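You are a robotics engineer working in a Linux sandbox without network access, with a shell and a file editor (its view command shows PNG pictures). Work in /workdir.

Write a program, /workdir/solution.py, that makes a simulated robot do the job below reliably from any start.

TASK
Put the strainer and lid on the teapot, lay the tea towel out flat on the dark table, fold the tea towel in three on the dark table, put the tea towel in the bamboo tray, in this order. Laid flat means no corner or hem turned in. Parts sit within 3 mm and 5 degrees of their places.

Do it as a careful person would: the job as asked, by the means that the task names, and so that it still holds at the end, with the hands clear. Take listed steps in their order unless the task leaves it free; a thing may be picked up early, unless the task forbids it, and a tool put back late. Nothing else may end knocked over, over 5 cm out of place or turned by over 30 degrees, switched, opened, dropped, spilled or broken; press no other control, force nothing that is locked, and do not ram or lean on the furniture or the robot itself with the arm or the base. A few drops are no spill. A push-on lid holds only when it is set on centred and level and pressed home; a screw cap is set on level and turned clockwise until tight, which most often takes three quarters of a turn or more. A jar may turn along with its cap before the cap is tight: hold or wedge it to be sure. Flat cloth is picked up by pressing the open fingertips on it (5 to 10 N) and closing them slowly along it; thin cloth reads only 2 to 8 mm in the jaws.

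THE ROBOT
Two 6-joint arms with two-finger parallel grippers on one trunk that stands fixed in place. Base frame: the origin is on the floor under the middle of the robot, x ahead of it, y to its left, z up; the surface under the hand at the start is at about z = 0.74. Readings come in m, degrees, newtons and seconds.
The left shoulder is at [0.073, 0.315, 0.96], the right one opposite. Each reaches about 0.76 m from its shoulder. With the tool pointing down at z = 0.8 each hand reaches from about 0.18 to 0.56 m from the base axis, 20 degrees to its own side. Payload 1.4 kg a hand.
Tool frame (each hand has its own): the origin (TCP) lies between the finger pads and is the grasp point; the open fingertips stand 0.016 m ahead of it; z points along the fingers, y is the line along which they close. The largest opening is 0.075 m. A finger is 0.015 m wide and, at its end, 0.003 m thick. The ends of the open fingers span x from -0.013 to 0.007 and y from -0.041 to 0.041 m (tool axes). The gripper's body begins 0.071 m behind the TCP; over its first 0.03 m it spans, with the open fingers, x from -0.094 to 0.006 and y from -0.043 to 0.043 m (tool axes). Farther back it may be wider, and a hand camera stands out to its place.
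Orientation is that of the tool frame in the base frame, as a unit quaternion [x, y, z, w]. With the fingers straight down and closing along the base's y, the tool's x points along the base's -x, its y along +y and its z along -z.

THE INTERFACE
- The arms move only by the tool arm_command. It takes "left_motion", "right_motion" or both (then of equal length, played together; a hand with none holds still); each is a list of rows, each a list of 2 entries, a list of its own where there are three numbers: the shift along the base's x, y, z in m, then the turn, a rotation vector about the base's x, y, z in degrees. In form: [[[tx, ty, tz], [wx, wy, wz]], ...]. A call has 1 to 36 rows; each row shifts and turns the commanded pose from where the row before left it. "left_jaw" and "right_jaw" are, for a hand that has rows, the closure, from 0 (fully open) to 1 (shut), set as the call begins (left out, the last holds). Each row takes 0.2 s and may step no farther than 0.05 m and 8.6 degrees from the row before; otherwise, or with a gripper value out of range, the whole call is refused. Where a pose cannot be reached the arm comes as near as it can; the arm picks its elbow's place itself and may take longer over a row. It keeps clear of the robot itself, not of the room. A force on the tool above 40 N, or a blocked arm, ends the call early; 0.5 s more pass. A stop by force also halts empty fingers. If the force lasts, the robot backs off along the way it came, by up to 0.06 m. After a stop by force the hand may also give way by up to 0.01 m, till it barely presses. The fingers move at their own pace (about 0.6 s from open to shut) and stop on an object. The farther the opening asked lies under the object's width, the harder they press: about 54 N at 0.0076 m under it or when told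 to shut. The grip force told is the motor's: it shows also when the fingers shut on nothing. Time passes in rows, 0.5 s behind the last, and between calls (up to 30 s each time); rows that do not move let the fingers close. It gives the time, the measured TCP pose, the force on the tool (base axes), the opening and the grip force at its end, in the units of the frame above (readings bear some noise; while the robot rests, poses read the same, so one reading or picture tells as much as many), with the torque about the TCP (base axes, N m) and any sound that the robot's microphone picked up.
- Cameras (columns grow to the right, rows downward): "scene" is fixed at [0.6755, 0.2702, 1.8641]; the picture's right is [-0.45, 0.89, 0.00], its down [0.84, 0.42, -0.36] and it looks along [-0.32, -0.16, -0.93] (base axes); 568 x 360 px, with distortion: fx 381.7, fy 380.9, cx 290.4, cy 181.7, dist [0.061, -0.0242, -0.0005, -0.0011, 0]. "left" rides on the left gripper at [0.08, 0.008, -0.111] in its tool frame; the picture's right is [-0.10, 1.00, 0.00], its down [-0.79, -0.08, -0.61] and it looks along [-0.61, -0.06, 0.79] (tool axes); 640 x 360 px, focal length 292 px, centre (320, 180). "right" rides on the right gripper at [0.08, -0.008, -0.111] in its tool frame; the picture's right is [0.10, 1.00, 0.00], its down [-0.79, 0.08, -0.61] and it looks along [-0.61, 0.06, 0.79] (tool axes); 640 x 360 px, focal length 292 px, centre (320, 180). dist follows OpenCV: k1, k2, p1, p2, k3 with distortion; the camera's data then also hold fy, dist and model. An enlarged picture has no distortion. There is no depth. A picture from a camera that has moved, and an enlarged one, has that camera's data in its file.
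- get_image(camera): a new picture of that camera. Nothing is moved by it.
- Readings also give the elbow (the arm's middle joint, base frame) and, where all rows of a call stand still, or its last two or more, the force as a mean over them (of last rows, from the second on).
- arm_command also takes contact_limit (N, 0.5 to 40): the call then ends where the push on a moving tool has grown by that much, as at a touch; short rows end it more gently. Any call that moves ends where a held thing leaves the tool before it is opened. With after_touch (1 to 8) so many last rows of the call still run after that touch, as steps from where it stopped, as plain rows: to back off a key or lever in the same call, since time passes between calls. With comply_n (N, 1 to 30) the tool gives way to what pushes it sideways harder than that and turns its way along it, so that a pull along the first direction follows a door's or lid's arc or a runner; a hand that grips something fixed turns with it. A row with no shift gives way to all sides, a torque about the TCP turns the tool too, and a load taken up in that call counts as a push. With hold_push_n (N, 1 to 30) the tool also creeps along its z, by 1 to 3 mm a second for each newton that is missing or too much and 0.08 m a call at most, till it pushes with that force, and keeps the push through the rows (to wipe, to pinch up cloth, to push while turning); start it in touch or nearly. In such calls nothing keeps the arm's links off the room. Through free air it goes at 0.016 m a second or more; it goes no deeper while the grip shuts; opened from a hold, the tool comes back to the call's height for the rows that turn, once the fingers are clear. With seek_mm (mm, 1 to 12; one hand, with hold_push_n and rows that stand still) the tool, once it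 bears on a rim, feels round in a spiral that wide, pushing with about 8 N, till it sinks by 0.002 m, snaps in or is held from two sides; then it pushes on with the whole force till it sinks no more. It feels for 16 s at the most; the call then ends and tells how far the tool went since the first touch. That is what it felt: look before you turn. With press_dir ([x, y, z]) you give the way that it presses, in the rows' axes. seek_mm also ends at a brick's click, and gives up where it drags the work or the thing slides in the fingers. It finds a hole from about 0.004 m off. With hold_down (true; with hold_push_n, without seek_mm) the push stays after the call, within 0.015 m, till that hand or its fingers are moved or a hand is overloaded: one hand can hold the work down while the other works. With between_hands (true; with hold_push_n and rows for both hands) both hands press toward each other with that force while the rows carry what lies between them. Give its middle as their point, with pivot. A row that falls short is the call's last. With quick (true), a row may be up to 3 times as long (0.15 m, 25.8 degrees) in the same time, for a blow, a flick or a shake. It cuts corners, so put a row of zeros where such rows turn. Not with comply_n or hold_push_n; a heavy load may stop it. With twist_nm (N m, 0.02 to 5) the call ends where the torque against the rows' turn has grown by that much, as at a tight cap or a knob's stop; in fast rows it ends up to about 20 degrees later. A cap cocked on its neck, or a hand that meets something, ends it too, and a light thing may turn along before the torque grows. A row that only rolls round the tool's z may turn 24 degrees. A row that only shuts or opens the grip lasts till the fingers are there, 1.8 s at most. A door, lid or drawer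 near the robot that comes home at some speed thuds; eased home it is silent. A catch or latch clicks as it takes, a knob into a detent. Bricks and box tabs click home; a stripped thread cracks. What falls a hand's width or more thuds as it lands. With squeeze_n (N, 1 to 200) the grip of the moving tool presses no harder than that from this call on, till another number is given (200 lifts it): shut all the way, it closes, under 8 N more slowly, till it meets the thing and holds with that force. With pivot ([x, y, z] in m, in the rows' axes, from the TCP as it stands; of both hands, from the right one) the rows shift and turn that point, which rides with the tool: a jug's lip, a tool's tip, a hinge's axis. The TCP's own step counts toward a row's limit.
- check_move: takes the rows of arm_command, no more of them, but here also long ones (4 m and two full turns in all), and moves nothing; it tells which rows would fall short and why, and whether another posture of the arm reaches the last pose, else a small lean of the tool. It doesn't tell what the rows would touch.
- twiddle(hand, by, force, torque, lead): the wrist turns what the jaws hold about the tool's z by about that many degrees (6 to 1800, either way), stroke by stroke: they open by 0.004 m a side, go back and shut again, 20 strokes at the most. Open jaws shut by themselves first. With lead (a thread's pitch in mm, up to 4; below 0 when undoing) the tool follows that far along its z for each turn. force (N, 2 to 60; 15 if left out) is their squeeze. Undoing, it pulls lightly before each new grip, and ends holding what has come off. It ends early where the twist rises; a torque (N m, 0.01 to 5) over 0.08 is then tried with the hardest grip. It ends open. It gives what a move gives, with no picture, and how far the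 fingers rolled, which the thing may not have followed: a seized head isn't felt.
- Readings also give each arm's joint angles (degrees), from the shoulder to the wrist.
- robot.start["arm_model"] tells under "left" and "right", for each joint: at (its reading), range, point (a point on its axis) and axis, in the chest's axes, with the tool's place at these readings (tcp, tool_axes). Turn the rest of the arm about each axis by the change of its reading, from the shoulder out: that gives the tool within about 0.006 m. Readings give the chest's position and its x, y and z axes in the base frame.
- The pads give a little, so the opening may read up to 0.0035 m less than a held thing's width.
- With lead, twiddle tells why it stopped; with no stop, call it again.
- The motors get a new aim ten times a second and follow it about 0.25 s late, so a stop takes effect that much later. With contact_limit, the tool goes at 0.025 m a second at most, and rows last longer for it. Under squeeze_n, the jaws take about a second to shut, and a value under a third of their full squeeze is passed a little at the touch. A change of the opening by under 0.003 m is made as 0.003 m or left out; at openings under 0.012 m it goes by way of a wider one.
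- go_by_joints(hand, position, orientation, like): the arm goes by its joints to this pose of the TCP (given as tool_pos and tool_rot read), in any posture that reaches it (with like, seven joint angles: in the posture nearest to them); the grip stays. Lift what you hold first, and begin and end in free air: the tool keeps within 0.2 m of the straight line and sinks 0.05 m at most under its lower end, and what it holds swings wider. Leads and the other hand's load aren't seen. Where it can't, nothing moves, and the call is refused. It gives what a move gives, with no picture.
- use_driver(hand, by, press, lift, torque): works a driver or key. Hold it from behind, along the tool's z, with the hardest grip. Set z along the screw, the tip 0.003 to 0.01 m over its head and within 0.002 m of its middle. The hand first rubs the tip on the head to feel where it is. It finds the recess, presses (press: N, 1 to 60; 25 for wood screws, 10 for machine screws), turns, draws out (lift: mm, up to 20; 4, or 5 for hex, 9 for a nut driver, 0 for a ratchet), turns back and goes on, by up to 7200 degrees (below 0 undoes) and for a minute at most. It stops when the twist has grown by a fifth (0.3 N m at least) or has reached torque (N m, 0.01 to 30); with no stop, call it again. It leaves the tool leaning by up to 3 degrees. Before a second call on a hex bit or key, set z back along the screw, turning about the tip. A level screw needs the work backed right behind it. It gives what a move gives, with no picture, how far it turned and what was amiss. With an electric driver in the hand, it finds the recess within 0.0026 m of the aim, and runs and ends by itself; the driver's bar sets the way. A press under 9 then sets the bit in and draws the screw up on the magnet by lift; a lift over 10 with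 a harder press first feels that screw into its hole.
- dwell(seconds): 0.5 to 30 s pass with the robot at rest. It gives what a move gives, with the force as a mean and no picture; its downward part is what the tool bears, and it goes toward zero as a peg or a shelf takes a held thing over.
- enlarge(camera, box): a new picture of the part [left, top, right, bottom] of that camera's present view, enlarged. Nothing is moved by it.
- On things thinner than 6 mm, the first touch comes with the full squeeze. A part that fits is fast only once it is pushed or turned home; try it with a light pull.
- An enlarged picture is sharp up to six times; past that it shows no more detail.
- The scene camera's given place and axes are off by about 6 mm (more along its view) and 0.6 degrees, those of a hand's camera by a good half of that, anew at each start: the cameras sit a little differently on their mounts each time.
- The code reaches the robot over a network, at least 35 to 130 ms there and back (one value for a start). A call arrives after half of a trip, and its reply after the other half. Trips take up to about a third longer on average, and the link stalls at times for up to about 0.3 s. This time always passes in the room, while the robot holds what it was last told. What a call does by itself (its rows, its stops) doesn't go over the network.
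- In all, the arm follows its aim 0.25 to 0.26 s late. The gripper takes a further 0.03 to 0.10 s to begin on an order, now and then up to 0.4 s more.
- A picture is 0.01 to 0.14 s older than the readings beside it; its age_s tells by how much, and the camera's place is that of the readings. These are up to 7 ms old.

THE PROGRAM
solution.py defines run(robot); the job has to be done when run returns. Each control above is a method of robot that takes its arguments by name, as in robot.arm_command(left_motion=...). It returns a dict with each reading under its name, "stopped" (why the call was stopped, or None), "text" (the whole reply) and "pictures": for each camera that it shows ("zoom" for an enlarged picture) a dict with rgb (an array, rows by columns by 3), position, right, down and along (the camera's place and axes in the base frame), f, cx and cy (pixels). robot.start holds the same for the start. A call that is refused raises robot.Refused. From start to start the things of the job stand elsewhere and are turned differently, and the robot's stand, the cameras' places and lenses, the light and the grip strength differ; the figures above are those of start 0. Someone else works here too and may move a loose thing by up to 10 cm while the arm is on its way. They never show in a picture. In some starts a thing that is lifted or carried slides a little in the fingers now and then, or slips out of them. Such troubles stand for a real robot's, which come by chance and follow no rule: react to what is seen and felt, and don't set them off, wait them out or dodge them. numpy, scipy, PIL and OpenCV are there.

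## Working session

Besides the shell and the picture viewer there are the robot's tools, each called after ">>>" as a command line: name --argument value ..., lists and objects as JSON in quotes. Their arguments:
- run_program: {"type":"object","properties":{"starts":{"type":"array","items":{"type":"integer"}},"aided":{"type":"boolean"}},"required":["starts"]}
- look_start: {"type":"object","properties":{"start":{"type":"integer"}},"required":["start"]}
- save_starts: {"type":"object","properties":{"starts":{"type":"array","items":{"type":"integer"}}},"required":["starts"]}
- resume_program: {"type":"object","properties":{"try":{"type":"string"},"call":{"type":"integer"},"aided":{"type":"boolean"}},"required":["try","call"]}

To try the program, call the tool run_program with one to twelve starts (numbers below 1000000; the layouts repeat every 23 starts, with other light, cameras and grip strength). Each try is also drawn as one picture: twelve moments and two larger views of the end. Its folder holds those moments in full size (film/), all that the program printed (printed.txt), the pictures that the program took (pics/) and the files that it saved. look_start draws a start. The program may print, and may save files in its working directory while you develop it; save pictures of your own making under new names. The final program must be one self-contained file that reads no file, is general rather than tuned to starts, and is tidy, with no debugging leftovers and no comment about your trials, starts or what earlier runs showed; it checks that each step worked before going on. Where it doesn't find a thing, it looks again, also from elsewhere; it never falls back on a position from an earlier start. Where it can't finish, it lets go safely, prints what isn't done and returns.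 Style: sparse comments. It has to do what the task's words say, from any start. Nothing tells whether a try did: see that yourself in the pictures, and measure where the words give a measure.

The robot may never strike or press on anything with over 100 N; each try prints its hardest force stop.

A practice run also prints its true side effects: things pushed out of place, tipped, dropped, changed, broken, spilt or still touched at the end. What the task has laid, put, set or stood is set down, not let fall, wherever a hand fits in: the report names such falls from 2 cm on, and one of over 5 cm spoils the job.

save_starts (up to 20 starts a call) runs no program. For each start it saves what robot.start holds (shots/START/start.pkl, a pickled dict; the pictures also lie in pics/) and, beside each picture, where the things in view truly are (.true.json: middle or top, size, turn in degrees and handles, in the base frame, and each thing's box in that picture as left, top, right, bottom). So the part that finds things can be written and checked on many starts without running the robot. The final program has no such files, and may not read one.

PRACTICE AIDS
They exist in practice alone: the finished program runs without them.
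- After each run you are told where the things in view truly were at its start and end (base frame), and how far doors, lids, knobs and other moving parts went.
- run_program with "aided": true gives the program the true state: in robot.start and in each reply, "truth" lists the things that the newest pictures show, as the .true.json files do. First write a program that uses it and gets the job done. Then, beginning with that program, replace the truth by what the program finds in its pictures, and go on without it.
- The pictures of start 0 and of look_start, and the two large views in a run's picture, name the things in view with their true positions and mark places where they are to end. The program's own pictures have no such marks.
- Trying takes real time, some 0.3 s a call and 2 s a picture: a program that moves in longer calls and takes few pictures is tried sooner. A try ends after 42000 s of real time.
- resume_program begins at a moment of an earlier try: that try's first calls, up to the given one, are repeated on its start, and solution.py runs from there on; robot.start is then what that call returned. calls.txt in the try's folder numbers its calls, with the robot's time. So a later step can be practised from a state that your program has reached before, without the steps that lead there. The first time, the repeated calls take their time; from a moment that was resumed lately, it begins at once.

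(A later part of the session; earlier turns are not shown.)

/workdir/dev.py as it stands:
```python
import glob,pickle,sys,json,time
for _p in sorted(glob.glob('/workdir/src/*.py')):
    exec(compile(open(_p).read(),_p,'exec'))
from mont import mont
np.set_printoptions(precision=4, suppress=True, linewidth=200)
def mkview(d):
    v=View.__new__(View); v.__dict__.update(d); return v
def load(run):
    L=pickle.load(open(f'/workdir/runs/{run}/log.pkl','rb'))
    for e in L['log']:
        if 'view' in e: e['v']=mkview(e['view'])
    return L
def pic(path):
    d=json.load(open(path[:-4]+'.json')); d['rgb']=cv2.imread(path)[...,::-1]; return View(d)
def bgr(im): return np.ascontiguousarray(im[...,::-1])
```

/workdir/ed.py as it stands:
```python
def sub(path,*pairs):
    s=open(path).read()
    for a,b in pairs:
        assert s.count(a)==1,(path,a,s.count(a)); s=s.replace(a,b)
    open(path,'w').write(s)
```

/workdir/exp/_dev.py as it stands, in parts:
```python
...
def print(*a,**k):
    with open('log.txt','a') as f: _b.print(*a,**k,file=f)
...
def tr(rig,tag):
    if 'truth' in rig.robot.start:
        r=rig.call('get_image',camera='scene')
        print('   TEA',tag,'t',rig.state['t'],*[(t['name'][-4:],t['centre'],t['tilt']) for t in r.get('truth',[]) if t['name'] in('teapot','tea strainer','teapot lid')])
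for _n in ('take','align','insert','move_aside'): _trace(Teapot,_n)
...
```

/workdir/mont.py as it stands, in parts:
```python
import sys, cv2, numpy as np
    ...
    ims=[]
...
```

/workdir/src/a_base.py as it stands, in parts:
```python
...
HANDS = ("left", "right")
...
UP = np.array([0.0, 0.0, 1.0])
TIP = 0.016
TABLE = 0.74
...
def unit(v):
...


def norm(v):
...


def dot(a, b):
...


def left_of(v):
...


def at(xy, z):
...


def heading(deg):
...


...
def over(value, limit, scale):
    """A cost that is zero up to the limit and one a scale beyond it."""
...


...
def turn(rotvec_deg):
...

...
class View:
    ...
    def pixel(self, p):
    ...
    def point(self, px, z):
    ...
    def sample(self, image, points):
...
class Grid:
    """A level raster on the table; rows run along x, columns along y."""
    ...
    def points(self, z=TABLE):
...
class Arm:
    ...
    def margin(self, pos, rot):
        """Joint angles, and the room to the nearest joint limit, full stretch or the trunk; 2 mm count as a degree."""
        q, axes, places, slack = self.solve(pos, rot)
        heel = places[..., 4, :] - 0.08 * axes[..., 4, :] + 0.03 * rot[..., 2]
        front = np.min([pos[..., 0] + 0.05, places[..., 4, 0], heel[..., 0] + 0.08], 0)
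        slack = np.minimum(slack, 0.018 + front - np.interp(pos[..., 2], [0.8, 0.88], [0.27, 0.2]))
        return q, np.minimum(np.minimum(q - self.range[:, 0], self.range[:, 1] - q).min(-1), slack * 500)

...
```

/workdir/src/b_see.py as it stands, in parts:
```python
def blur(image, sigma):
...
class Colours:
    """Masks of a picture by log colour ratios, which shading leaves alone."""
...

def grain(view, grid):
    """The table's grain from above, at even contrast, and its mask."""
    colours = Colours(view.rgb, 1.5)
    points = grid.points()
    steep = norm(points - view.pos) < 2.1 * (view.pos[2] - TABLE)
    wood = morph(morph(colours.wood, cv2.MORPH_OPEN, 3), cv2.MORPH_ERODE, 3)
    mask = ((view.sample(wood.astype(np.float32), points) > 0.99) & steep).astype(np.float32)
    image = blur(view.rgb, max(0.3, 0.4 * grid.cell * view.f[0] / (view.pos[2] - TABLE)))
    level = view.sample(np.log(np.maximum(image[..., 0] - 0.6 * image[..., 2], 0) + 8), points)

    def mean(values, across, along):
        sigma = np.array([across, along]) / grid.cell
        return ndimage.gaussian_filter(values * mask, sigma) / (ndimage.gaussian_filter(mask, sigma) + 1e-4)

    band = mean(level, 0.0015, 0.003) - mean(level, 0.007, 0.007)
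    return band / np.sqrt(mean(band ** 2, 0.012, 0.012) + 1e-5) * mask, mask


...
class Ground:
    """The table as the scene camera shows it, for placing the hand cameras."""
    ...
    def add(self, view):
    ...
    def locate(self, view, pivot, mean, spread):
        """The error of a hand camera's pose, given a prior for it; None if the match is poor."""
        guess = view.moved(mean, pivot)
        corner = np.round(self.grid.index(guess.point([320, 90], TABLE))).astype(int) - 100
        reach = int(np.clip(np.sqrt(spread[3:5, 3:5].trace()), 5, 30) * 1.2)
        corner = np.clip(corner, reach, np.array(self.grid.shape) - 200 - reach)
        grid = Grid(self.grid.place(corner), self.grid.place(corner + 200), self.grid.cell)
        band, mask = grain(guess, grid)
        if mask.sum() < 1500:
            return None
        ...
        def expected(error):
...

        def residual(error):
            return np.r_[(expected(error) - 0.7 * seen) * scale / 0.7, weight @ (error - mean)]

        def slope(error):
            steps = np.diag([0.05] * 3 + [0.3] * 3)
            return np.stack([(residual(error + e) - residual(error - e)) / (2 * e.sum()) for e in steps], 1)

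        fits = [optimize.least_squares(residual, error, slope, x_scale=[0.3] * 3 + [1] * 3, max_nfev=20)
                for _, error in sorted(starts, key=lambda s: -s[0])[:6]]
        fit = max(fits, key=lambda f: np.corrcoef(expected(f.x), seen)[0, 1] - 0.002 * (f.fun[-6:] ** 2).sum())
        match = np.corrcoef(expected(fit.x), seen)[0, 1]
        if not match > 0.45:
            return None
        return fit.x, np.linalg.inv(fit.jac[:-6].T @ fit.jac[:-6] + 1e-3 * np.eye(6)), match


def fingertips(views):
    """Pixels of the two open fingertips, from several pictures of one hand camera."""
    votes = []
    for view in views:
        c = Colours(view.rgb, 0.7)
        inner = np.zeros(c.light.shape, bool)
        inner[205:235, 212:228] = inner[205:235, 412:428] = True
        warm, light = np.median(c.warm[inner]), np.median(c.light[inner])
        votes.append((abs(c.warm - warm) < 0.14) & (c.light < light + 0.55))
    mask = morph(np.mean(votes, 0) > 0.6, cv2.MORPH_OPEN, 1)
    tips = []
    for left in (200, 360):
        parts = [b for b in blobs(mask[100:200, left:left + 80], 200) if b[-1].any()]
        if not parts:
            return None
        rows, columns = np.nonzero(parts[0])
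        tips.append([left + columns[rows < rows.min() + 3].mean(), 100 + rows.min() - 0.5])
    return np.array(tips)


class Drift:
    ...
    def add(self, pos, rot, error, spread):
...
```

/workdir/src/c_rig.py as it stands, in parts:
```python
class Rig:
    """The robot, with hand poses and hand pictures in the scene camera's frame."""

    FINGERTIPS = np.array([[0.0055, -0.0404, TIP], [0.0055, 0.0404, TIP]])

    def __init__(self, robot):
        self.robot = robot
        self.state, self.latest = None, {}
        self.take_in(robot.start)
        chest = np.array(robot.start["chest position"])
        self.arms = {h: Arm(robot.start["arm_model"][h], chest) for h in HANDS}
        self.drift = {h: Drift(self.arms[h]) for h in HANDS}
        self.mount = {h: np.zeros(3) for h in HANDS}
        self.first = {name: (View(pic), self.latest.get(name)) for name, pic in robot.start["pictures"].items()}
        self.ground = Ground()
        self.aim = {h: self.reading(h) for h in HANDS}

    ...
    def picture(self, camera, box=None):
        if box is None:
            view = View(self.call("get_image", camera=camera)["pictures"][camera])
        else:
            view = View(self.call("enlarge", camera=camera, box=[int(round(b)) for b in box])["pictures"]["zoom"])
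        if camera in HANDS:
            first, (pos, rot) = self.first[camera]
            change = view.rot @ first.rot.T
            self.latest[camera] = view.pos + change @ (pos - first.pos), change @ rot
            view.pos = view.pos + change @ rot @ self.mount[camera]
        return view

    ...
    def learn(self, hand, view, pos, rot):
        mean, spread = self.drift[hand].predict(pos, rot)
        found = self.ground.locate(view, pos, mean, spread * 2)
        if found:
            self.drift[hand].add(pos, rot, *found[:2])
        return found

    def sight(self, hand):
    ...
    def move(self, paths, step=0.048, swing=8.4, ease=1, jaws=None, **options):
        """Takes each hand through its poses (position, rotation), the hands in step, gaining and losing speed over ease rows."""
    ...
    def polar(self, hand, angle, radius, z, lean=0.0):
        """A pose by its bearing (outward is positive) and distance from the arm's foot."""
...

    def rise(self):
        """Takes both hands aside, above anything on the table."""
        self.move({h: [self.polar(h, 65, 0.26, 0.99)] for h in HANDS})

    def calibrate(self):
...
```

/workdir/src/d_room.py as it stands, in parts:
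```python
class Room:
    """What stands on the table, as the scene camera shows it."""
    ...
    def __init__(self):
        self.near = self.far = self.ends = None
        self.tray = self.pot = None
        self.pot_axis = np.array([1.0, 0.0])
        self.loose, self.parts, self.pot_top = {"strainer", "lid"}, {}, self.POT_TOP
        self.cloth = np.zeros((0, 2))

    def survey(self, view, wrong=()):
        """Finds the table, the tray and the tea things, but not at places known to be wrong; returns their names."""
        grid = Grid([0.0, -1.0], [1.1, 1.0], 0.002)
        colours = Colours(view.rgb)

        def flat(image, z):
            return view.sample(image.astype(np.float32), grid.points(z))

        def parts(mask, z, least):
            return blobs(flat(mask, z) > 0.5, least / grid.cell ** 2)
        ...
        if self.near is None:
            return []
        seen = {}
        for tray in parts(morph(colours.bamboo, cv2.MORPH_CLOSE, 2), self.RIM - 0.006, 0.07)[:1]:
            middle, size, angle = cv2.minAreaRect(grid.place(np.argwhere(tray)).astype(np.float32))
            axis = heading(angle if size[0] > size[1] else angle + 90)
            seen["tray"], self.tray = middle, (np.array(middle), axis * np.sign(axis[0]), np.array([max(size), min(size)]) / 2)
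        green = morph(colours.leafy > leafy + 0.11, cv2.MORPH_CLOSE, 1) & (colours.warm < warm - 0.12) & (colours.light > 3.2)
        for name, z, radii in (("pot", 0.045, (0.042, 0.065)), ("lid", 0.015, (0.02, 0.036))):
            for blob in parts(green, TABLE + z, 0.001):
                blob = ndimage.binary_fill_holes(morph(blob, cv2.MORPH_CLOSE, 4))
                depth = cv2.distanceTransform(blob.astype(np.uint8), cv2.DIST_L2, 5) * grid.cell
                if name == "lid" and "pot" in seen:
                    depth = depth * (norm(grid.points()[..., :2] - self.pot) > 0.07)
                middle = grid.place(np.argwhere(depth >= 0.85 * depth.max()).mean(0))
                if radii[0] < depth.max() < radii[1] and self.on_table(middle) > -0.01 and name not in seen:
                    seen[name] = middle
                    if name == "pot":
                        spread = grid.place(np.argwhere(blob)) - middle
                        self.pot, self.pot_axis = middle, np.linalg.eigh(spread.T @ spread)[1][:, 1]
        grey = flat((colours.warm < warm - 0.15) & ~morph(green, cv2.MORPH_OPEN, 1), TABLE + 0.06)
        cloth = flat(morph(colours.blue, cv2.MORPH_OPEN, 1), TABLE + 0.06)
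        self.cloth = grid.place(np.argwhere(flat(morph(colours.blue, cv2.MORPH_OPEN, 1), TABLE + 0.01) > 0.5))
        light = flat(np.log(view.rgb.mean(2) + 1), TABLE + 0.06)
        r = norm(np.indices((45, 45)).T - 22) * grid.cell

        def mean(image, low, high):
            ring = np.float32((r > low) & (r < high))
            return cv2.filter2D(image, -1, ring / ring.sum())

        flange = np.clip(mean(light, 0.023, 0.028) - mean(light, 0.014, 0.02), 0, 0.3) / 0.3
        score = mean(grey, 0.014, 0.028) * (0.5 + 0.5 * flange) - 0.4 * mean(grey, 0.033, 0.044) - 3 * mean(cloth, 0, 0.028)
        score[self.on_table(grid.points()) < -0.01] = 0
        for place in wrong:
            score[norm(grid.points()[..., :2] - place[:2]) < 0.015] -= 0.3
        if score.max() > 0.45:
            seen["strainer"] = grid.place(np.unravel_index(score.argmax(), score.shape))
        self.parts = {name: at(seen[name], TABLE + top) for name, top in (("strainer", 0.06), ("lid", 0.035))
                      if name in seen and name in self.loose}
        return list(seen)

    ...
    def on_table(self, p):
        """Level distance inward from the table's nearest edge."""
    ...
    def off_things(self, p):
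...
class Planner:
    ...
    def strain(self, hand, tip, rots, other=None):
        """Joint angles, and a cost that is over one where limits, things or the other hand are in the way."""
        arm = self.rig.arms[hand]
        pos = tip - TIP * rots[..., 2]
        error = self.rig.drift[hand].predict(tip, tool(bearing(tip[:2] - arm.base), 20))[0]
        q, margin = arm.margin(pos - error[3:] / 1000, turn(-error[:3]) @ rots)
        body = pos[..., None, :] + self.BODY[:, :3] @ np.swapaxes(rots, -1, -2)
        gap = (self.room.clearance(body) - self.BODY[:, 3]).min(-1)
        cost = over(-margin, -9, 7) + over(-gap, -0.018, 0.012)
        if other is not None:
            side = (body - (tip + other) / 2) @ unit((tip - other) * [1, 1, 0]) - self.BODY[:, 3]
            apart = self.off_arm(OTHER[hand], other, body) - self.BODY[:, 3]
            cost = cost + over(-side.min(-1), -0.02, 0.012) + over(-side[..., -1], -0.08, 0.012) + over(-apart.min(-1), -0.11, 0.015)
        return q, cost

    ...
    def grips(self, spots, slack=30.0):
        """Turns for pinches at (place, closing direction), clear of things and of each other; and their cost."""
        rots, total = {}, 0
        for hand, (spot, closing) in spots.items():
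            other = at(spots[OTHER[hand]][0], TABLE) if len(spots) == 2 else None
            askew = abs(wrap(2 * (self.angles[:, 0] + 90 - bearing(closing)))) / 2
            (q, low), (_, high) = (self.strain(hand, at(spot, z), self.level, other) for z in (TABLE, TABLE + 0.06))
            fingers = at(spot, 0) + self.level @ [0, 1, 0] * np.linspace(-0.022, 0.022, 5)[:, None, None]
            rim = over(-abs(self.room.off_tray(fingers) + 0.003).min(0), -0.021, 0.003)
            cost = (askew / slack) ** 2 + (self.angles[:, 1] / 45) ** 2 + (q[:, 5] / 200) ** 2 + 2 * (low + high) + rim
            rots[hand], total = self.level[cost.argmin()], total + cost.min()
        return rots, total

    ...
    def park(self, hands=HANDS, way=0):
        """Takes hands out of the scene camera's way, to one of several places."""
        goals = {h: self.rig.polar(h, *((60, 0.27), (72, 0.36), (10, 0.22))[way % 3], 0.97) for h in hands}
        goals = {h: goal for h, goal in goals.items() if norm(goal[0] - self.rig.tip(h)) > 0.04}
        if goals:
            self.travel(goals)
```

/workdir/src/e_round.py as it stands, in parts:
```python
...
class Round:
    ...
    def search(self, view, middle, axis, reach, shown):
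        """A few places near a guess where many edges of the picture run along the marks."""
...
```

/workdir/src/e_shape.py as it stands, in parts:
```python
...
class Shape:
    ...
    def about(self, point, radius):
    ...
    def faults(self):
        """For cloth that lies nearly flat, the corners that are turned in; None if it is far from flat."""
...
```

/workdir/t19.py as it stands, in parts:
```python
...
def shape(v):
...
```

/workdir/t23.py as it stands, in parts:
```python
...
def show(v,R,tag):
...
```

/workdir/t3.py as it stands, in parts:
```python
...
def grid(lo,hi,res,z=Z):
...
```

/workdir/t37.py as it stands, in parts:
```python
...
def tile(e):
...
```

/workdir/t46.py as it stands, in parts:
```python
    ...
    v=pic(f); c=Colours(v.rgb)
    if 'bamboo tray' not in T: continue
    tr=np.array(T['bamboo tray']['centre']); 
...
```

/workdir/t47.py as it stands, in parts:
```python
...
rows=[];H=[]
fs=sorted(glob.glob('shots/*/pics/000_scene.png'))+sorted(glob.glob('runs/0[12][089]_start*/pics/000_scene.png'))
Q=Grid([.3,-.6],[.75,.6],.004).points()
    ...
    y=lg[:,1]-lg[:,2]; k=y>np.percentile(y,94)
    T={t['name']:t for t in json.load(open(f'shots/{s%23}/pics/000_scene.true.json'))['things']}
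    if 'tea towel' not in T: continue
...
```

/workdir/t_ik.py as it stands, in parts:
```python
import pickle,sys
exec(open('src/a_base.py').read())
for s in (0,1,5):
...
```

View /workdir/tmp/m.png

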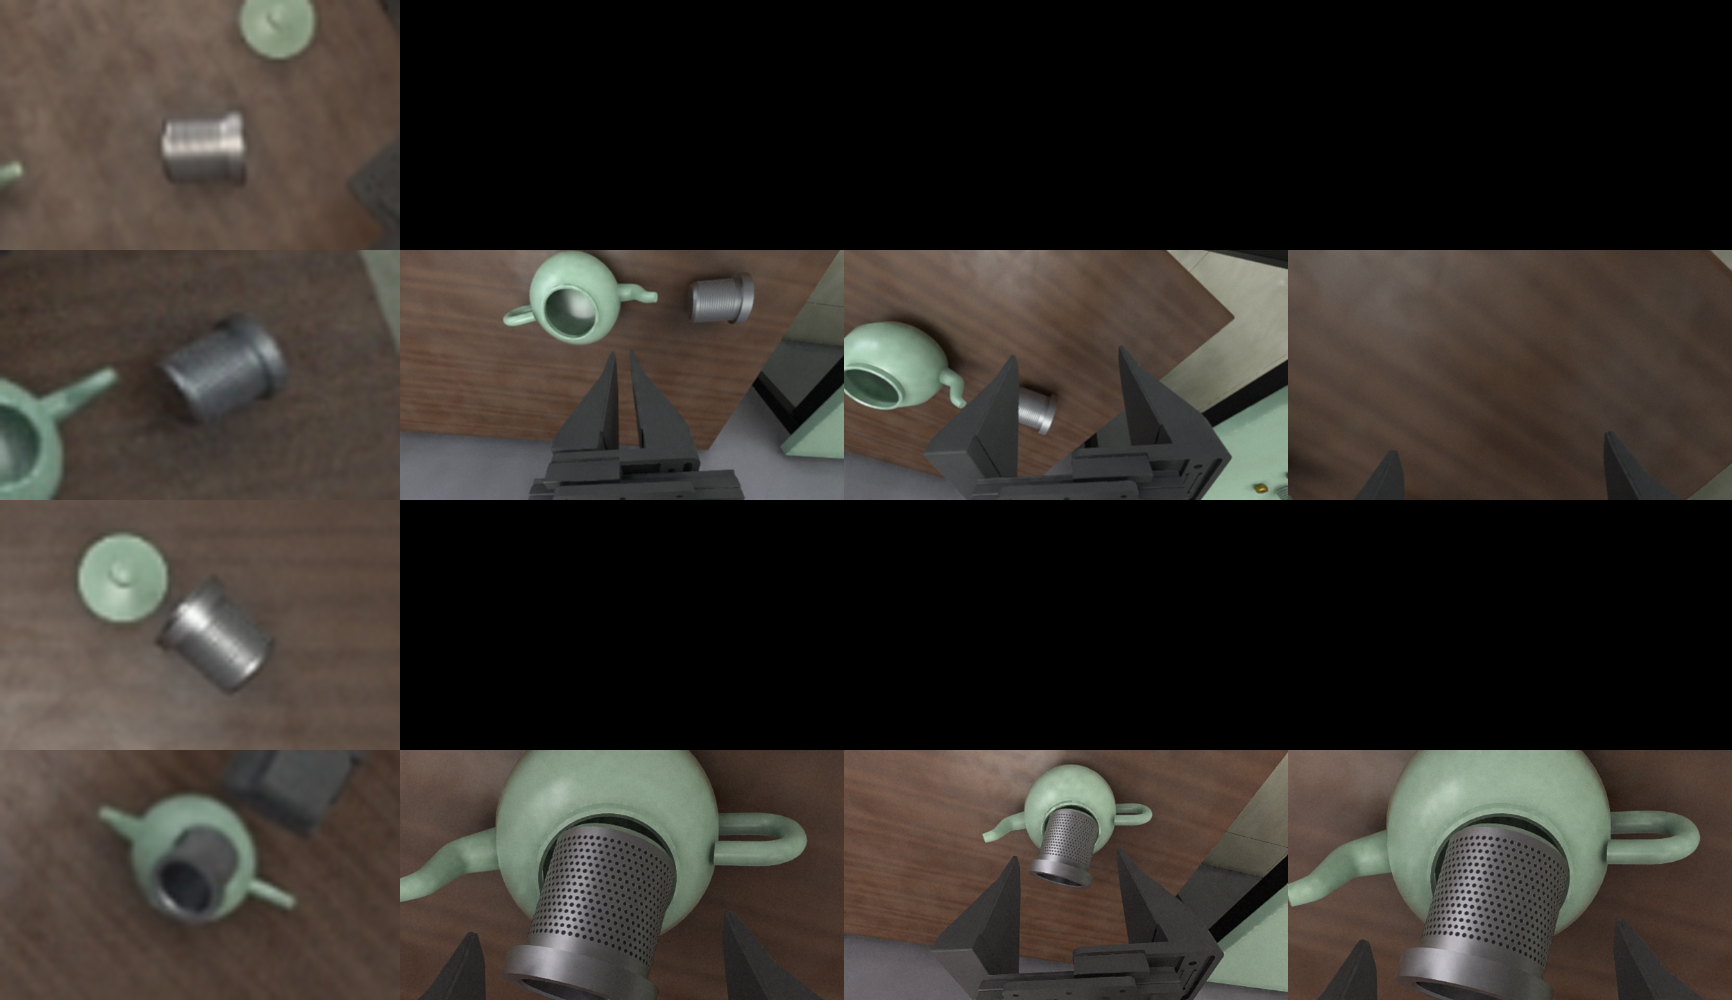

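```bash
cd /workdir && cp -r src tmp/src_020
python3 - <<'E'
from ed import sub
sub('src/a_base.py',("[0.8, 0.88], [0.27, 0.2]","[0.8, 0.88], [0.282, 0.2]"))
sub('src/b_see.py',
('''def grain(view, grid):''','''FINGERS = np.s_[205:235, np.r_[212:228, 412:428]]


def balance(view, on_hand):
    """Gains that undo a camera's colour cast, judged by the open fingers or by the table."""
    colours = Colours(view.rgb, 0.7)
    if on_hand:
        warm, leafy = 0.044 - np.median(colours.warm[FINGERS]), -0.011 - np.median(colours.leafy[FINGERS])
    else:
        table = Grid([0.3, -0.6], [0.75, 0.6], 0.004).points()
        warm, leafy = 0.339 - np.median(view.sample(colours.warm, table)), -0.033 - np.median(view.sample(colours.leafy, table))
    return np.exp([warm / 2 - leafy, 0, -warm / 2 - leafy])


def grain(view, grid):'''),
('''        inner = np.zeros(c.light.shape, bool)
        inner[205:235, 212:228] = inner[205:235, 412:428] = True
        warm, light = np.median(c.warm[inner]), np.median(c.light[inner])
''','''        warm, light = np.median(c.warm[FINGERS]), np.median(c.light[FINGERS])
'''),
('''        fit = max(fits, key=lambda f: np.corrcoef(expected(f.x), seen)[0, 1] - 0.002 * (f.fun[-6:] ** 2).sum())
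        match = np.corrcoef(expected(fit.x), seen)[0, 1]
        if not match > 0.45:
            return None
        return fit.x, np.linalg.inv(fit.jac[:-6].T @ fit.jac[:-6] + 1e-3 * np.eye(6)), match
''','''        fit = max(fits, key=lambda f: match(f.x) - 0.002 * (f.fun[-6:] ** 2).sum())
        if match(fit.x) < 0.45:
            return None
        return fit.x, np.linalg.inv(fit.jac[:-6].T @ fit.jac[:-6] + 1e-3 * np.eye(6))
'''),
('''        def residual(error):
            return np.r_[(expected(error) - 0.7''','''        def match(error):
            return unit(expected(error)) @ unit(seen)

        def residual(error):
            return np.r_[(expected(error) - 0.7'''),
('"""The error of a hand camera\'s pose, given a prior for it; None if the match is poor."""','"""The error of a hand camera\'s pose and its covariance, given a prior for it; None if the match is poor."""'))
sub('src/c_rig.py',
('''        self.ground = Ground()
''','''        self.gains = {name: balance(view, name in HANDS) for name, (view, _) in self.first.items()}
        self.ground = Ground()
'''),
('''        if camera in HANDS:
            first, (pos, rot)''','''        view.rgb = np.clip(view.rgb * self.gains[camera] + 0.5, 0, 255).astype(np.uint8)
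        if camera in HANDS:
            first, (pos, rot)'''),
('''        found = self.ground.locate(view, pos, mean, spread * 2)
        if found:
            self.drift[hand].add(pos, rot, *found[:2])
        return found
''','''        if found := self.ground.locate(view, pos, mean, spread * 2):
            self.drift[hand].add(pos, rot, *found)
'''),
('''    def rise(self):
        """Takes both hands aside, above anything on the table."""
        self.move({h: [self.polar(h, 65, 0.26, 0.99)] for h in HANDS})
''','''    def rise(self, way=0):
        """Takes both hands aside, above anything on the table, to one of several places."""
        self.move({h: [self.polar(h, *self.ASIDE[way % 3], 0.98)] for h in HANDS})
'''),
('''    FINGERTIPS = np.array([[0.0055, -0.0404, TIP], [0.0055, 0.0404, TIP]])
''','''    FINGERTIPS = np.array([[0.0055, -0.0404, TIP], [0.0055, 0.0404, TIP]])
    ASIDE = (62, 0.27), (72, 0.36), (10, 0.23)
'''))
sub('src/d_room.py',
("self.rig.polar(h, *((60, 0.27), (72, 0.36), (10, 0.22))[way % 3], 0.97)","self.rig.polar(h, *Rig.ASIDE[way % 3], 0.97)"),
("cost = over(-margin, -9, 7) + over(-gap, -0.018, 0.012)\n","cost = over(-margin, -9, 7) + over(-gap, -0.018, 0.012) + over(-gap, -0.009, 0.002)\n"),
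('''            cost = (askew / slack) ** 2 + (self.angles[:, 1] / 45) ** 2 + (q[:, 5] / 200) ** 2 + 2 * (low + high) + rim
''','''            things = over(-self.room.off_things(fingers).min(0), -0.02, 0.004)
            cost = (askew / slack) ** 2 + (self.angles[:, 1] / 45) ** 2 + (q[:, 5] / 200) ** 2 + 2 * (low + high) + rim + things
'''))
E
cat > t52.py <<'E'
# first-survey check with balanced colours on all saved scene pictures
from dev import *
fs=sorted(glob.glob('shots/*/pics/000_scene.png'))[:0]+sorted(glob.glob('runs/0[12][089]_start*/pics/002_scene.png'))
for f in fs:
    s=int(f.split('/')[1].split('start')[-1]); T={t['name']:t for t in json.load(open(f'shots/{s%23}/pics/000_scene.true.json'))['things']}
    g=balance(pic(f.replace('002_','000_')),False); v=pic(f); v.rgb=np.clip(v.rgb*g+.5,0,255).astype(np.uint8)
    room=Room(); seen=room.survey(v)
    e=lambda p,n:(np.round((np.array(p[:2])-T[n]['centre'][:2])*1000).astype(int).tolist() if n in T else '?') if p is not None else None
    print(s,g.round(2),e(room.tray and room.tray[0],'bamboo tray'),room.tray and room.tray[2].round(3),e(room.pot,'teapot'),e(room.parts.get('strainer'),'tea strainer'),e(room.parts.get('lid'),'teapot lid'),round(room.near,3),[balance(pic(f.replace('002_scene','000_'+h)),True).round(2) for h in HANDS])
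E
python3 t52.py
```

```text
0 [0.99 1.   0.95] [19, -1] [0.187 0.119] [11, -7] [13, -6] [15, -4] 0.204 [array([1.04, 1.  , 0.96]), array([1.04, 1.  , 0.95])]
13 [0.95 1.   1.  ] [4, 6] [0.184 0.118] [-3, -3] [4, -6] [4, -1] 0.244 [array([1.08, 1.  , 0.95]), array([1.07, 1.  , 0.94])]
16 [1.02 1.   0.98] [12, -7] [0.188 0.121] [8, -9] [11, -8] [11, -6] 0.2 [array([1.07, 1.  , 0.97]), array([1.05, 1.  , 0.98])]
2 [1.03 1.   1.  ] [-1, 0] [0.189 0.12 ] [-3, 5] [-4, 7] [-4, 6] 0.232 [array([1.06, 1.  , 0.98]), array([1.03, 1.  , 0.99])]
5 [0.98 1.   1.02] [21, -23] [0.189 0.12 ] [16, -25] [18, -26] [19, -21] 0.208 [array([1.1 , 1.  , 0.96]), array([1.02, 1.  , 1.  ])]
9 [1. 1. 1.] [6, -6] [0.188 0.122] [3, -5] [3, -5] [4, -4] 0.242 [array([1.03, 1.  , 1.  ]), array([0.96, 1.  , 1.03])]
107 [1.01 1.   1.01] [0, 8] [0.184 0.114] [-2, -6] [5, -4] [4, 1] 0.242 [array([1.02, 1.  , 1.01]), array([1.03, 1.  , 0.99])]
110 [1.03 1.   0.97] [8, -2] [0.188 0.119] [-5, 2] [-3, 0] [-1, 1] 0.29 [array([1.06, 1.  , 0.97]), array([0.92, 1.  , 1.02])]
111 [0.98 1.   1.03] [1, 2] [0.189 0.122] [-5, 4] [-3, 0] [-6, 3] 0.188 [array([1.03, 1.  , 1.01]), array([1.  , 1.  , 0.98])]
112 [1.01 1.   0.99] [10, 4] [0.186 0.118] [13, 1] [13, 0] [13, 4] 0.202 [array([1.06, 1.  , 1.  ]), array([0.98, 1.  , 1.03])]
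115 [1.   1.   1.02] [-4, -10] [0.188 0.116] [-5, -16] [-5, -12] [-4, -9] 0.182 [array([0.98, 1.  , 0.97]), array([0.91, 1.  , 1.07])]
128 [0.98 1.   1.  ] [-8, 9] [0.188 0.117] [-9, 8] [-10, 10] [-10, 9] 0.228 [array([1.05, 1.  , 0.98]), array([1.03, 1.  , 0.96])]
134 [0.96 1.   1.02] [10, -6] [0.188 0.119] [16, -6] [15, -4] [13, -2] 0.198 [array([1.01, 1.  , 1.  ]), array([0.99, 1.  , 0.98])]
14 [1.02 1.   0.98] [2, 9] [0.188 0.121] [1, 10] [3, 11] [1, 11] 0.24 [array([1.01, 1.  , 1.02]), array([1.01, 1.  , 1.01])]
159 [0.99 1.   1.01] [4, 0] [0.186 0.116] [7, -4] [6, 0] [6, 0] 0.294 [array([1.03, 1.  , 0.98]), array([1.08, 1.  , 0.94])]
19 [0.99 1.   1.  ] [0, 25] [0.187 0.121] [-7, 21] [-7, 18] [-9, 19] 0.186 [array([1.01, 1.  , 0.99]), array([1.04, 1.  , 0.96])]
93 [1.   1.   0.99] [-2, 11] [0.186 0.118] [3, 9] [2, 11] [2, 13] 0.236 [array([1.09, 1.  , 0.95]), array([1.04, 1.  , 0.97])]
96 [0.99 1.   0.99] [0, 6] [0.188 0.12 ] [1, 4] [6, 5] [5, 4] 0.192 [array([1.02, 1.  , 0.99]), array([1.07, 1.  , 0.97])]
230 [0.92 1.   1.05] [4, 2] [0.188 0.117] [5, 0] [5, 2] [4, 3] 0.194 [array([1.02, 1.  , 0.98]), array([1., 1., 1.])]
231 [0.99 1.   1.04] [3, 18] [0.186 0.118] [4, 11] [4, 11] [6, 13] 0.24 [array([1.04, 1.  , 1.  ]), array([1.01, 1.  , 1.  ])]
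233 [1.03 1.   0.95] [-4, -10] [0.19  0.122] [-2, -2] [-4, -2] [-5, -3] 0.182 [array([1.01, 1.  , 1.  ]), array([0.98, 1.  , 1.04])]
234 [0.97 1.   1.03] [15, 4] [0.188 0.119] [13, 2] [-58, 415] [18, 4] 0.206 [array([1.03, 1.  , 0.99]), array([1.03, 1.  , 0.98])]
235 [1.07 1.   0.98] [-6, 5] [0.188 0.117] [-2, 3] [-2, 6] [-3, 8] 0.182 [array([1.06, 1.  , 1.  ]), array([0.97, 1.  , 0.98])]
237 [1.06 1.   0.99] ? [0.187 0.115] [1, -11] [4, -12] [5, -6] 0.296 [array([1.04, 1.  , 1.01]), array([1.  , 1.  , 1.01])]
239 [1.   1.   0.98] [6, 3] [0.187 0.117] [11, 0] [13, 7] [11, 6] 0.248 [array([0.96, 1.  , 1.  ]), array([1.04, 1.  , 0.97])]
242 [0.97 1.   1.07] [0, -15] [0.188 0.118] [2, -18] [2, -14] [2, -13] 0.288 [array([1.  , 1.  , 1.04]), array([0.99, 1.  , 1.02])]
245 [1.03 1.   1.01] [2, 6] [0.188 0.118] [7, 5] [7, 10] [6, 8] 0.24 [array([1.02, 1.  , 1.02]), array([1.  , 1.  , 1.01])]
249 [1.01 1.   1.  ] [-4, -4] [0.186 0.12 ] [-3, -10] [-1, -8] [-3, -7] 0.186 [array([1.  , 1.  , 1.02]), array([1.02, 1.  , 0.98])]
250 [0.98 1.   1.01] [-7, -3] [0.188 0.12 ] [-5, -4] [-1, -6] [0, -4] 0.184 [array([1.06, 1.  , 0.98]), array([0.99, 1.  , 1.03])]
251 [0.99 1.   1.  ] [-12, 10] [0.188 0.118] [-6, 11] [-6, 18] [-6, 15] 0.278 [array([1.05, 1.  , 0.99]), array([1.02, 1.  , 0.99])]
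253 [1.16 1.   0.91] [-4, -16] [0.19  0.116] [-6, -20] [-5, -16] [-7, -13] 0.184 [array([1.01, 1.  , 0.99]), array([0.97, 1.  , 1.02])]
254 [0.99 1.   0.99] [-2, 17] [0.186 0.119] [-7, 11] [-4, 11] [-4, 10] 0.238 [array([1.07, 1.  , 0.96]), array([1.03, 1.  , 0.97])]
256 [1.   1.   0.96] [0, -12] [0.188 0.119] [3, -9] [4, -8] [2, -7] 0.188 [array([1.04, 1.  , 1.  ]), array([0.98, 1.  , 1.03])]
258 [0.98 1.   1.03] [-11, 9] [0.185 0.117] [-4, -1] [-2, 2] [-4, 7] 0.182 [array([0.99, 1.  , 1.  ]), array([0.98, 1.  , 0.99])]
260 [0.98 1.   1.04] ? [0.186 0.116] [-15, -1] [-12, 4] [-10, 4] 0.28 [array([1.03, 1.  , 1.04]), array([1.04, 1.  , 1.03])]
261 [1.03 1.   0.99] ? [0.188 0.118] [0, 5] [-2, 9] [0, 5] 0.288 [array([1.  , 1.  , 1.02]), array([0.93, 1.  , 1.05])]
262 [0.98 1.   1.02] [16, 24] [0.184 0.115] [22, 12] [25, 17] [23, 18] 0.26 [array([1.02, 1.  , 1.02]), array([1.1 , 1.  , 0.88])]
265 [1.   1.   0.97] [3, 14] [0.187 0.117] [-8, 11] [-6, 10] [-6, 12] 0.288 [array([1.07, 1.  , 0.98]), array([1.04, 1.  , 0.97])]
268 [0.97 1.   1.03] [12, 2] [0.192 0.118] [5, 7] [7, 8] [6, 6] 0.242 [array([1.03, 1.  , 0.98]), array([0.96, 1.  , 1.02])]
272 [1.01 1.   1.  ] [-5, 5] [0.187 0.119] [-5, 0] [-3, 0] [-5, 4] 0.184 [array([1.03, 1.  , 1.02]), array([1.03, 1.  , 0.97])]
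273 [1.03 1.   1.04] [14, -13] [0.184 0.117] [16, -20] [13, -22] [16, -22] 0.206 [array([1.  , 1.  , 1.01]), array([0.92, 1.  , 1.07])]
274 [1.02 1.   1.02] [-1, -5] [0.188 0.12 ] [4, -1] [6, -2] [4, -1] 0.286 [array([0.94, 1.  , 1.05]), array([0.97, 1.  , 0.99])]
```

```bash
cd /workdir && python3 - <<'E'
from ed import sub
sub('src/d_room.py',
('''        score = mean(grey, 0.014, 0.028) * (0.5 + 0.5 * flange) - 0.4 * mean(grey, 0.033, 0.044) - 3 * mean(cloth, 0, 0.028)
        score[self.on_table(grid.points()) < -0.01] = 0
        for place in wrong:
            score[norm(grid.points()[..., :2] - place[:2]) < 0.015] -= 0.3
        if score.max() > 0.45:
            seen["strainer"] = grid.place(np.unravel_index(score.argmax(), score.shape))
''','''        score = mean(grey, 0.01, 0.028) * (0.85 + 0.3 * flange) - 0.3 * mean(grey, 0.033, 0.044) - mean(grey, 0.044, 0.06)
        score = (score - 3 * mean(cloth, 0, 0.028)) * (self.on_table(grid.points()) > -0.01)
        self.suspects = {"strainer": [], "lid": [seen["lid"]] if "lid" in seen else []}
        while score.max() > 0.25 and len(self.suspects["strainer"]) < 4:
            place = grid.place(np.unravel_index(score.argmax(), score.shape))
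            score[norm(grid.points()[..., :2] - place) < 0.05] = 0
            self.suspects["strainer"].append(place)
            seen.setdefault("strainer", place)
'''),
("r = norm(np.indices((45, 45)).T - 22) * grid.cell","r = norm(np.indices((61, 61)).T - 30) * grid.cell"),
('''    def survey(self, view, wrong=()):
        """Finds the table, the tray and the tea things, but not at places known to be wrong; returns their names."""''','''    def survey(self, view):
        """Finds the table, the tray and the tea things; returns their names."""'''),
('''        self.loose, self.parts, self.pot_top = {"strainer", "lid"}, {}, self.POT_TOP
''','''        self.loose, self.parts, self.suspects, self.pot_top = {"strainer", "lid"}, {}, {}, self.POT_TOP
'''),
('("lid", 0.015, (0.02, 0.036))','("lid", 0.015, (0.016, 0.036))'))
E
cat > t53.py <<'E'
from dev import *
import re
from multiprocessing import Pool
jobs=[]
for f in sorted(glob.glob('runs/0[12][089]_start*/pics/002_scene.png')):
    s=int(f.split('/')[1].split('start')[-1]); T={t['name']:t for t in json.load(open(f'shots/{s%23}/pics/000_scene.true.json'))['things']}
    if 'tea strainer' in T: jobs.append((s,f,T['tea strainer']['centre']))
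for s in (231,235,245,249):
    d=f'runs/019_start{s}'; T=[l for l in open(d+'/log.txt') if 'TEA' in l][-1]; p=eval(re.search(r"\('iner', (\[.*?\]), (\d+)",T)[1])
    for f in sorted(glob.glob(d+'/pics/*scene.png'))[-3:]: jobs.append((s,f,p))
def one(j):
    s,f,p=j; g=balance(pic(f[:-13]+'000_scene.png'),False); v=pic(f); v.rgb=np.clip(v.rgb*g+.5,0,255).astype(np.uint8)
    room=Room(); room.survey(v); return (s,f[-13:-10],[int(norm(q-p[:2])*1000) for q in room.suspects['strainer']])
for r in Pool(2).map(one,jobs): print(*r,end=' | ')
E
python3 t53.py
```

```text
0 002 [14, 1011, 540, 632] | 13 002 [7, 378, 1095, 225] | 16 002 [13, 554, 486] | 2 002 [7, 369, 557] | 5 002 [31, 1180, 197, 1190] | 9 002 [5, 527] | 107 002 [8, 563, 595, 947] | 110 002 [2, 295, 414, 282] | 111 002 [3, 168, 80, 216] | 112 002 [13, 1009, 280, 290] | 115 002 [12, 539, 630] | 128 002 [14, 245, 1158] | 134 002 [15, 366, 529] | 14 002 [11, 600] | 159 002 [8, 764, 383, 898] | 19 002 [19, 516] | 93 002 [11, 466, 952] | 96 002 [7] | 230 002 [5, 897, 582, 517] | 231 002 [11, 256] | 233 002 [4, 480, 292] | 234 002 [18] | 235 002 [8, 1158, 261, 220] | 237 002 [12, 382, 276, 745] | 239 002 [14, 265, 445, 221] | 242 002 [14] | 245 002 [12, 1014, 998, 293] | 249 002 [8, 511, 359] | 250 002 [6, 336, 271, 998] | 251 002 [17, 265, 369, 686] | 253 002 [16, 561] | 254 002 [11, 363, 402] | 256 002 [8, 431, 1054, 1049] | 258 002 [2, 342, 406, 298] | 260 002 [12, 708, 1172, 155] | 261 002 [9, 1103, 381] | 262 002 [30, 295, 746, 801] | 265 002 [11] | 268 002 [7, 378, 856, 415] | 272 002 [3, 511, 365] | 273 002 [25, 1021, 1010, 1023] | 274 002 [6, 144, 424] | 231 077 [13, 189] | 231 095 [13, 659, 789, 185] | 231 096 [13, 659, 181, 789] | 235 071 [1, 185, 1160, 170] | 235 078 [1, 911, 162, 154] | 235 079 [1, 911, 163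, 154] | 245 071 [15, 927, 912, 222] | 245 078 [27, 927, 222, 441] | 245 079 [29, 927, 222, 444] | 249 076 [6, 232, 360] | 249 083 [4, 233, 360, 904] | 249 084 [6, 233, 360, 904] | 
```

```bash
cd /workdir && cat > src/e_round.py <<'E'


Fit = collections.namedtuple("Fit", "share middle axis")


class Round:
    """A round thing, known by its circular edges and the outline of its wall.

    Each edge has a radius and a height in mm, and shows when a face of the first slope is turned to the camera and one
    of the second slope is turned away. The wall has a radius and two heights.
    """

    def __init__(self, *edges, wall=None):
        self.edges, self.wall = np.array(edges) * [0.001, 0.001, 1, 1], wall and np.array(wall) / 1000

    @staticmethod
    def frame(axis):
        a = unit(np.cross(axis, [0.6, 0.8, 0.01]))
        return np.array([a, np.cross(axis, a)])

    def lowest(self, axis):
        """How far the thing reaches below its middle."""
        return (self.edges[:, 0] * norm(axis[:2]) - self.edges[:, 1] * axis[2]).max()

    def marks(self, eye, axis, count):
        """Points on the edges, the tangents there, and which of them show."""
        out = heading(np.arange(count) * 360 / count) @ self.frame(axis)
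        radius, height, *slopes = self.edges.T[..., None, None]
        points = out * radius + axis * height
        front, back = (dot(out * np.sin(s) + axis * np.cos(s), unit(eye - points)) for s in np.radians(slopes))
        marks = points.reshape(-1, 3), np.tile(np.cross(axis, out), (len(points), 1)), ((front > 0.04) & (back < 0)).ravel()
        if self.wall is None or abs(unit(eye) @ axis) > 0.85:
            return marks
        rays = eye - axis * (eye @ axis)
        sine = self.wall[0] / norm(rays)
        points = np.array([self.wall[0] * (side * np.cross(axis, unit(rays)) * np.sqrt(1 - sine ** 2) + unit(rays) * sine) + axis * height
                           for side in (1, -1) for height in np.linspace(*self.wall[1:], count // 4)])
        return [np.concatenate(pair) for pair in zip(marks, (points, 0 * points + axis, np.ones(len(points), bool)))]

    def cover(self, view, fit):
        """The pixels that the thing hides."""
        points, along, _ = self.marks(view.pos - fit.middle, fit.axis, 90)
        hull = cv2.convexHull(view.pixel(fit.middle + points + 0.001 * np.cross(along, fit.axis)).round().astype(np.int32))
        return cv2.fillConvexPoly(np.zeros(view.rgb.shape[:2], np.uint8), hull, 1) > 0

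    def trace(self, view, middle, axis, count=180):
        """The marks that face the camera: offsets from the middle, pixels and normals."""
        points, along, facing = self.marks(view.pos - middle, axis, count)
        px = view.pixel(middle + points[facing])
        return points[facing], px, unit(left_of(view.pixel(middle + points[facing] + 0.001 * along[facing]) - px))

    @staticmethod
    def slopes(view, sigma):
        """The gradients of brightness and colour, as complex numbers, relative to the brightness round about."""
        r, g, b = blur(view.rgb, sigma).transpose(2, 0, 1)
        rises = [np.dot([1j, 1], np.stack(np.gradient(c), -2)) for c in (g, 2 * (r - b), 3 * g - 1.5 * (r + b))]
        return np.array(rises) * sigma / (blur(g, 8) + 8)

    def search(self, view, guesses, reach, rise, shown):
        """A few poses near the guessed ones where many edges of the picture run along the marks."""
        slopes = self.slopes(view, max(1.2, 0.0005 * view.f[0] / norm(guesses[0][0] - view.pos)))
        edges = np.pad((slopes ** 2).sum(0) / ((abs(slopes) ** 2).sum(0) + 0.04 ** 2) * shown, 1)
        span = np.arange(-reach, reach + 1e-4, 0.001)
        shifts = np.array(list(itertools.product(span, span, np.arange(-rise, rise + 1e-4, 0.001))))
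        fits = []
        for middle, axis in guesses:
            points, _, normal = self.trace(view, middle, axis, 48)
            px = np.clip(view.pixel(middle + points + shifts[:, None]) + 1.5, 0, np.array(edges.shape[::-1]) - 1).astype(int)
            score = (edges[px[..., 1], px[..., 0]] @ (normal @ [1, -1j]) ** 2).real / np.sqrt(len(points) + 1)
            for _ in range(max(1, 4 // len(guesses))):
                best = shifts[score.argmax()]
                fits.append(Fit(score.max(), middle + best, axis))
                score[norm(shifts - best) < 0.0025] = -1
        return sorted(fits, key=lambda fit: -fit.share)[:8]

    def refine(self, view, slopes, shown, start, axis, height, play):
        """Fits the marks to the nearest edges; the share is that of the marks which were met."""
        scale, frame = view.f[0] / norm(start - view.pos), self.frame(axis)
        steps = np.linspace(-2, 2, 41)

        def read(image, px):
            return ndimage.map_coordinates(image, [px[..., 1], px[..., 0]], order=1)

        def gaps(v):
            px = view.pixel(start + v[:3] / 1000 + points @ turn(v[3:] @ frame).T)
            return dot(px - found, normal)[used] / max(scale * 0.0002, 0.5)

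        def residual(v):
            gap = gaps(v)
            return np.r_[gap / (1 + gap ** 2) ** 0.35, (start[2] + v[2] / 1000 - height) / 0.003, v[3:] / play]

        v = np.zeros(5)
        for width in [0.0016, 0.0012] * (play > 5) + [0.0008, 0.0006, 0.0004, 0.0003]:
            tilt = turn(v[3:] @ frame)
            points, px, normal = self.trace(view, start + v[:3] / 1000, tilt @ axis)
            points, visible = points @ tilt, read(shown, px) > 0.99
            line = px[:, None] + normal[:, None] * steps[:, None] * max(width * scale, 1)
            rise = norm(np.stack([(read(s, line) * (normal @ [1, -1j])[:, None]).real for s in slopes], -1))
            peak = np.pad((rise[:, 1:-1] > rise[:, :-2]) & (rise[:, 1:-1] >= rise[:, 2:]), ((0, 0), (1, 1)))
            worth = peak * np.sqrt(rise) * (rise > 0.012) * np.exp(-steps ** 2 / 2)
            found, used = line[np.arange(len(px)), worth.argmax(1)], visible & worth.any(1)
            v = optimize.least_squares(residual, v, max_nfev=15).x
        return Fit(np.exp(-gaps(v) ** 2 / 2).sum() / max(visible.sum(), 55), start + v[:3] / 1000, turn(v[3:] @ frame) @ axis)

    def find(self, view, middle, axis=UP, reach=0.008, play=0.4, hidden=False, least=0.38):
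        """The best fit near a guess, whose axis may be off by about play degrees; None if the thing isn't there."""
        shown = np.pad(np.ones(np.array(view.rgb.shape[:2]) - 6), 3) * np.logical_not(hidden)
        slopes = self.slopes(view, 1.2)
        starts = [middle] + [fit.middle for fit in self.search(view, [(middle, axis)], reach, 0.005, shown)]
        fit = max((self.refine(view, slopes, shown, start, axis, middle[2], play) for start in starts), key=lambda f: f.share)
        return fit if fit.share > least else None

    def poses(self, view, guesses, reach, rise=0.0):
        """Fits near any of many guessed poses (middle, axis), the best first."""
        shown = np.pad(np.ones(np.array(view.rgb.shape[:2]) - 6), 3)
        slopes = self.slopes(view, 1.2)
        fits = [self.refine(view, slopes, shown, middle, axis, middle[2], 6)
                for _, middle, axis in self.search(view, guesses, reach, rise, shown)]
        return sorted(fits, key=lambda fit: -fit.share)


def band(radius, top, bottom):
    """The edges of a short cylinder, seen from any side."""
    return (radius, top, 0, 180), (radius, top, 90, 0), (radius, bottom, 90, 180), (radius, bottom, 90, 0)


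SIDE_EDGES = (41.5, -16.2, 38, 51), (48.1, -24.4, 49, 80), (51.7, -45.3, 78, 100)
FLANGE_EDGES = (29, 0, 0, 180), (22.6, 0, 0, 180), (21.4, -1.2, -45, 180), (29, -10, 92, 180)
BELLY = Round(*SIDE_EDGES)
POT = Round(*SIDE_EDGES, (27.5, 0, 0, 180), (26, -1.3, -45, 180))
FLANGE = Round(*FLANGE_EDGES)
STRAINER = Round(*FLANGE_EDGES, (24.2, -57.2, 102, 180))
LID = Round((29, 0, 0, 180), (29, -4, 92, 180))
FALLEN_STRAINER = Round(*band(29, 0, -10), (22.6, 0, 0, 180), (24, -58, 98, 180), (22.5, -60, 180, 0), wall=(24.4, -18, -55))
FALLEN_LID = Round(*band(29, 0, -4), (29, -4, 180, 90))
E
cat > t54.py <<'E'
from dev import *
import re
def tilted(t,h): return turn([0,0,h])@turn([0,t,0])@UP
def draw(v,shape,fit,z=1):
    im=cv2.resize(bgr(v.rgb),None,fx=z,fy=z); _,px,_=shape.trace(v,fit.middle,fit.axis,90)
    for p in px: cv2.circle(im,tuple(((p+.5)*z-.5).round().astype(int)),1,(0,0,255),-1)
    cv2.putText(im,'%.2f %.0f'%(fit.share,np.degrees(np.arccos(fit.axis[2]))),(3,15),0,.5,(0,255,255),1); return cv2.resize(im,(568,357))
def zoom(v,p,k=6):
    v=copy.copy(v); c=v.pixel(p); M=np.array([[k,0,284-k*c[0]],[0,k,178-k*c[1]]]); v.rgb=cv2.warpAffine(v.rgb,M,(568,357),flags=cv2.INTER_CUBIC); v.f=v.f*k; v.c=M@np.r_[v.c,1]; return v
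ims=[]; S=FALLEN_STRAINER
for s in (231,235,245,249):
    d=f'runs/019_start{s}'; T=[l for l in open(d+'/log.txt') if 'TEA' in l][-1]; p=np.array(eval(re.search(r"\('iner', (\[.*?\]), (\d+)",T)[1]))
    v=pic(sorted(glob.glob(d+'/pics/*scene.png'))[-1]); room=Room(); room.survey(v); spot=room.suspects['strainer'][0]; z=zoom(v,at(spot,.78)); t=time.time()
    px=z.pixel(at(spot,.8))
    if s!=249: G=[(z.point(px,TABLE+S.lowest(a)-.03*a[2])+.025*a*[1,1,0]+[0,0,.03*a[2]],a) for a in [UP,-UP]+[tilted(84.5,h) for h in range(0,360,12)]]
    else: G=[(at(room.pot,.816)+.05*a,a) for a in [tilted(t,h) for t in (15,30,45,60) for h in range(0,360,20)]]
    F=S.poses(z,G,.018 if s!=249 else .012); print(s,p,[(round(f.share,2),(f.middle-.03*f.axis).round(3),f.axis.round(2)) for f in F[:3]],round(time.time()-t,1)); ims.append(draw(z,S,F[0]))
    if s in(235,249):
        v=pic(d+('/pics/043_left.png' if s==235 else '/pics/086_left.png')); f=F[0]; k=2.5
        z=zoom(v,f.middle-.02*f.axis,k); g=S.find(z,f.middle,f.axis,reach=.03,play=8,least=0); print('  hand',g); ims.append(draw(z,S,g))
cv2.imwrite('tmp/m.png',np.vstack([np.hstack(ims[i:i+3]) for i in (0,3)]))
E
python3 t54.py
```

```text
231 [0.416 0.206 0.767] [(np.float64(0.3), array([0.427, 0.218, 0.76 ]), array([-0.85,  0.52, -0.07])), (np.float64(0.23), array([0.43 , 0.211, 0.772]), array([ 0.01, -0.01, -1.  ])), (np.float64(0.2), array([0.408, 0.2  , 0.771]), array([0.5 , 0.86, 0.11]))] 1.6
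235 [0.427 0.511 0.767] [(np.float64(0.28), array([0.425, 0.519, 0.767]), array([-0.28,  0.96,  0.08])), (np.float64(0.27), array([0.423, 0.517, 0.768]), array([-0.45,  0.89,  0.07])), (np.float64(0.27), array([0.425, 0.524, 0.757]), array([-0.14,  0.99,  0.06]))] 1.7
  hand Fit(share=np.float64(0.43664443685758847), middle=array([0.4297, 0.5439, 0.7693]), axis=array([-0.235 ,  0.9658,  0.1096]))
245 [0.365 0.061 0.767] [(np.float64(0.33), array([0.369, 0.07 , 0.755]), array([-0.67, -0.73,  0.13])), (np.float64(0.27), array([0.37 , 0.079, 0.759]), array([-0.68,  0.7 ,  0.23])), (np.float64(0.23), array([0.37 , 0.068, 0.769]), array([0.79, 0.61, 0.08]))] 1.5Traceback (most recent call last):
  File "/workdir/t54.py", line 16, in <module>
    else: G=[(at(room.pot,.816)+.05*a,a) for a in [tilted(t,h) for t in (15,30,45,60) for h in range(0,360,20)]]
              ~~^^^^^^^^^^^^^^^
  File "/workdir/src/a_base.py", line 45, in at
    return np.array([xy[0], xy[1], z], float)
                     ~~^^^
TypeError: 'NoneType' object is not subscriptable
```

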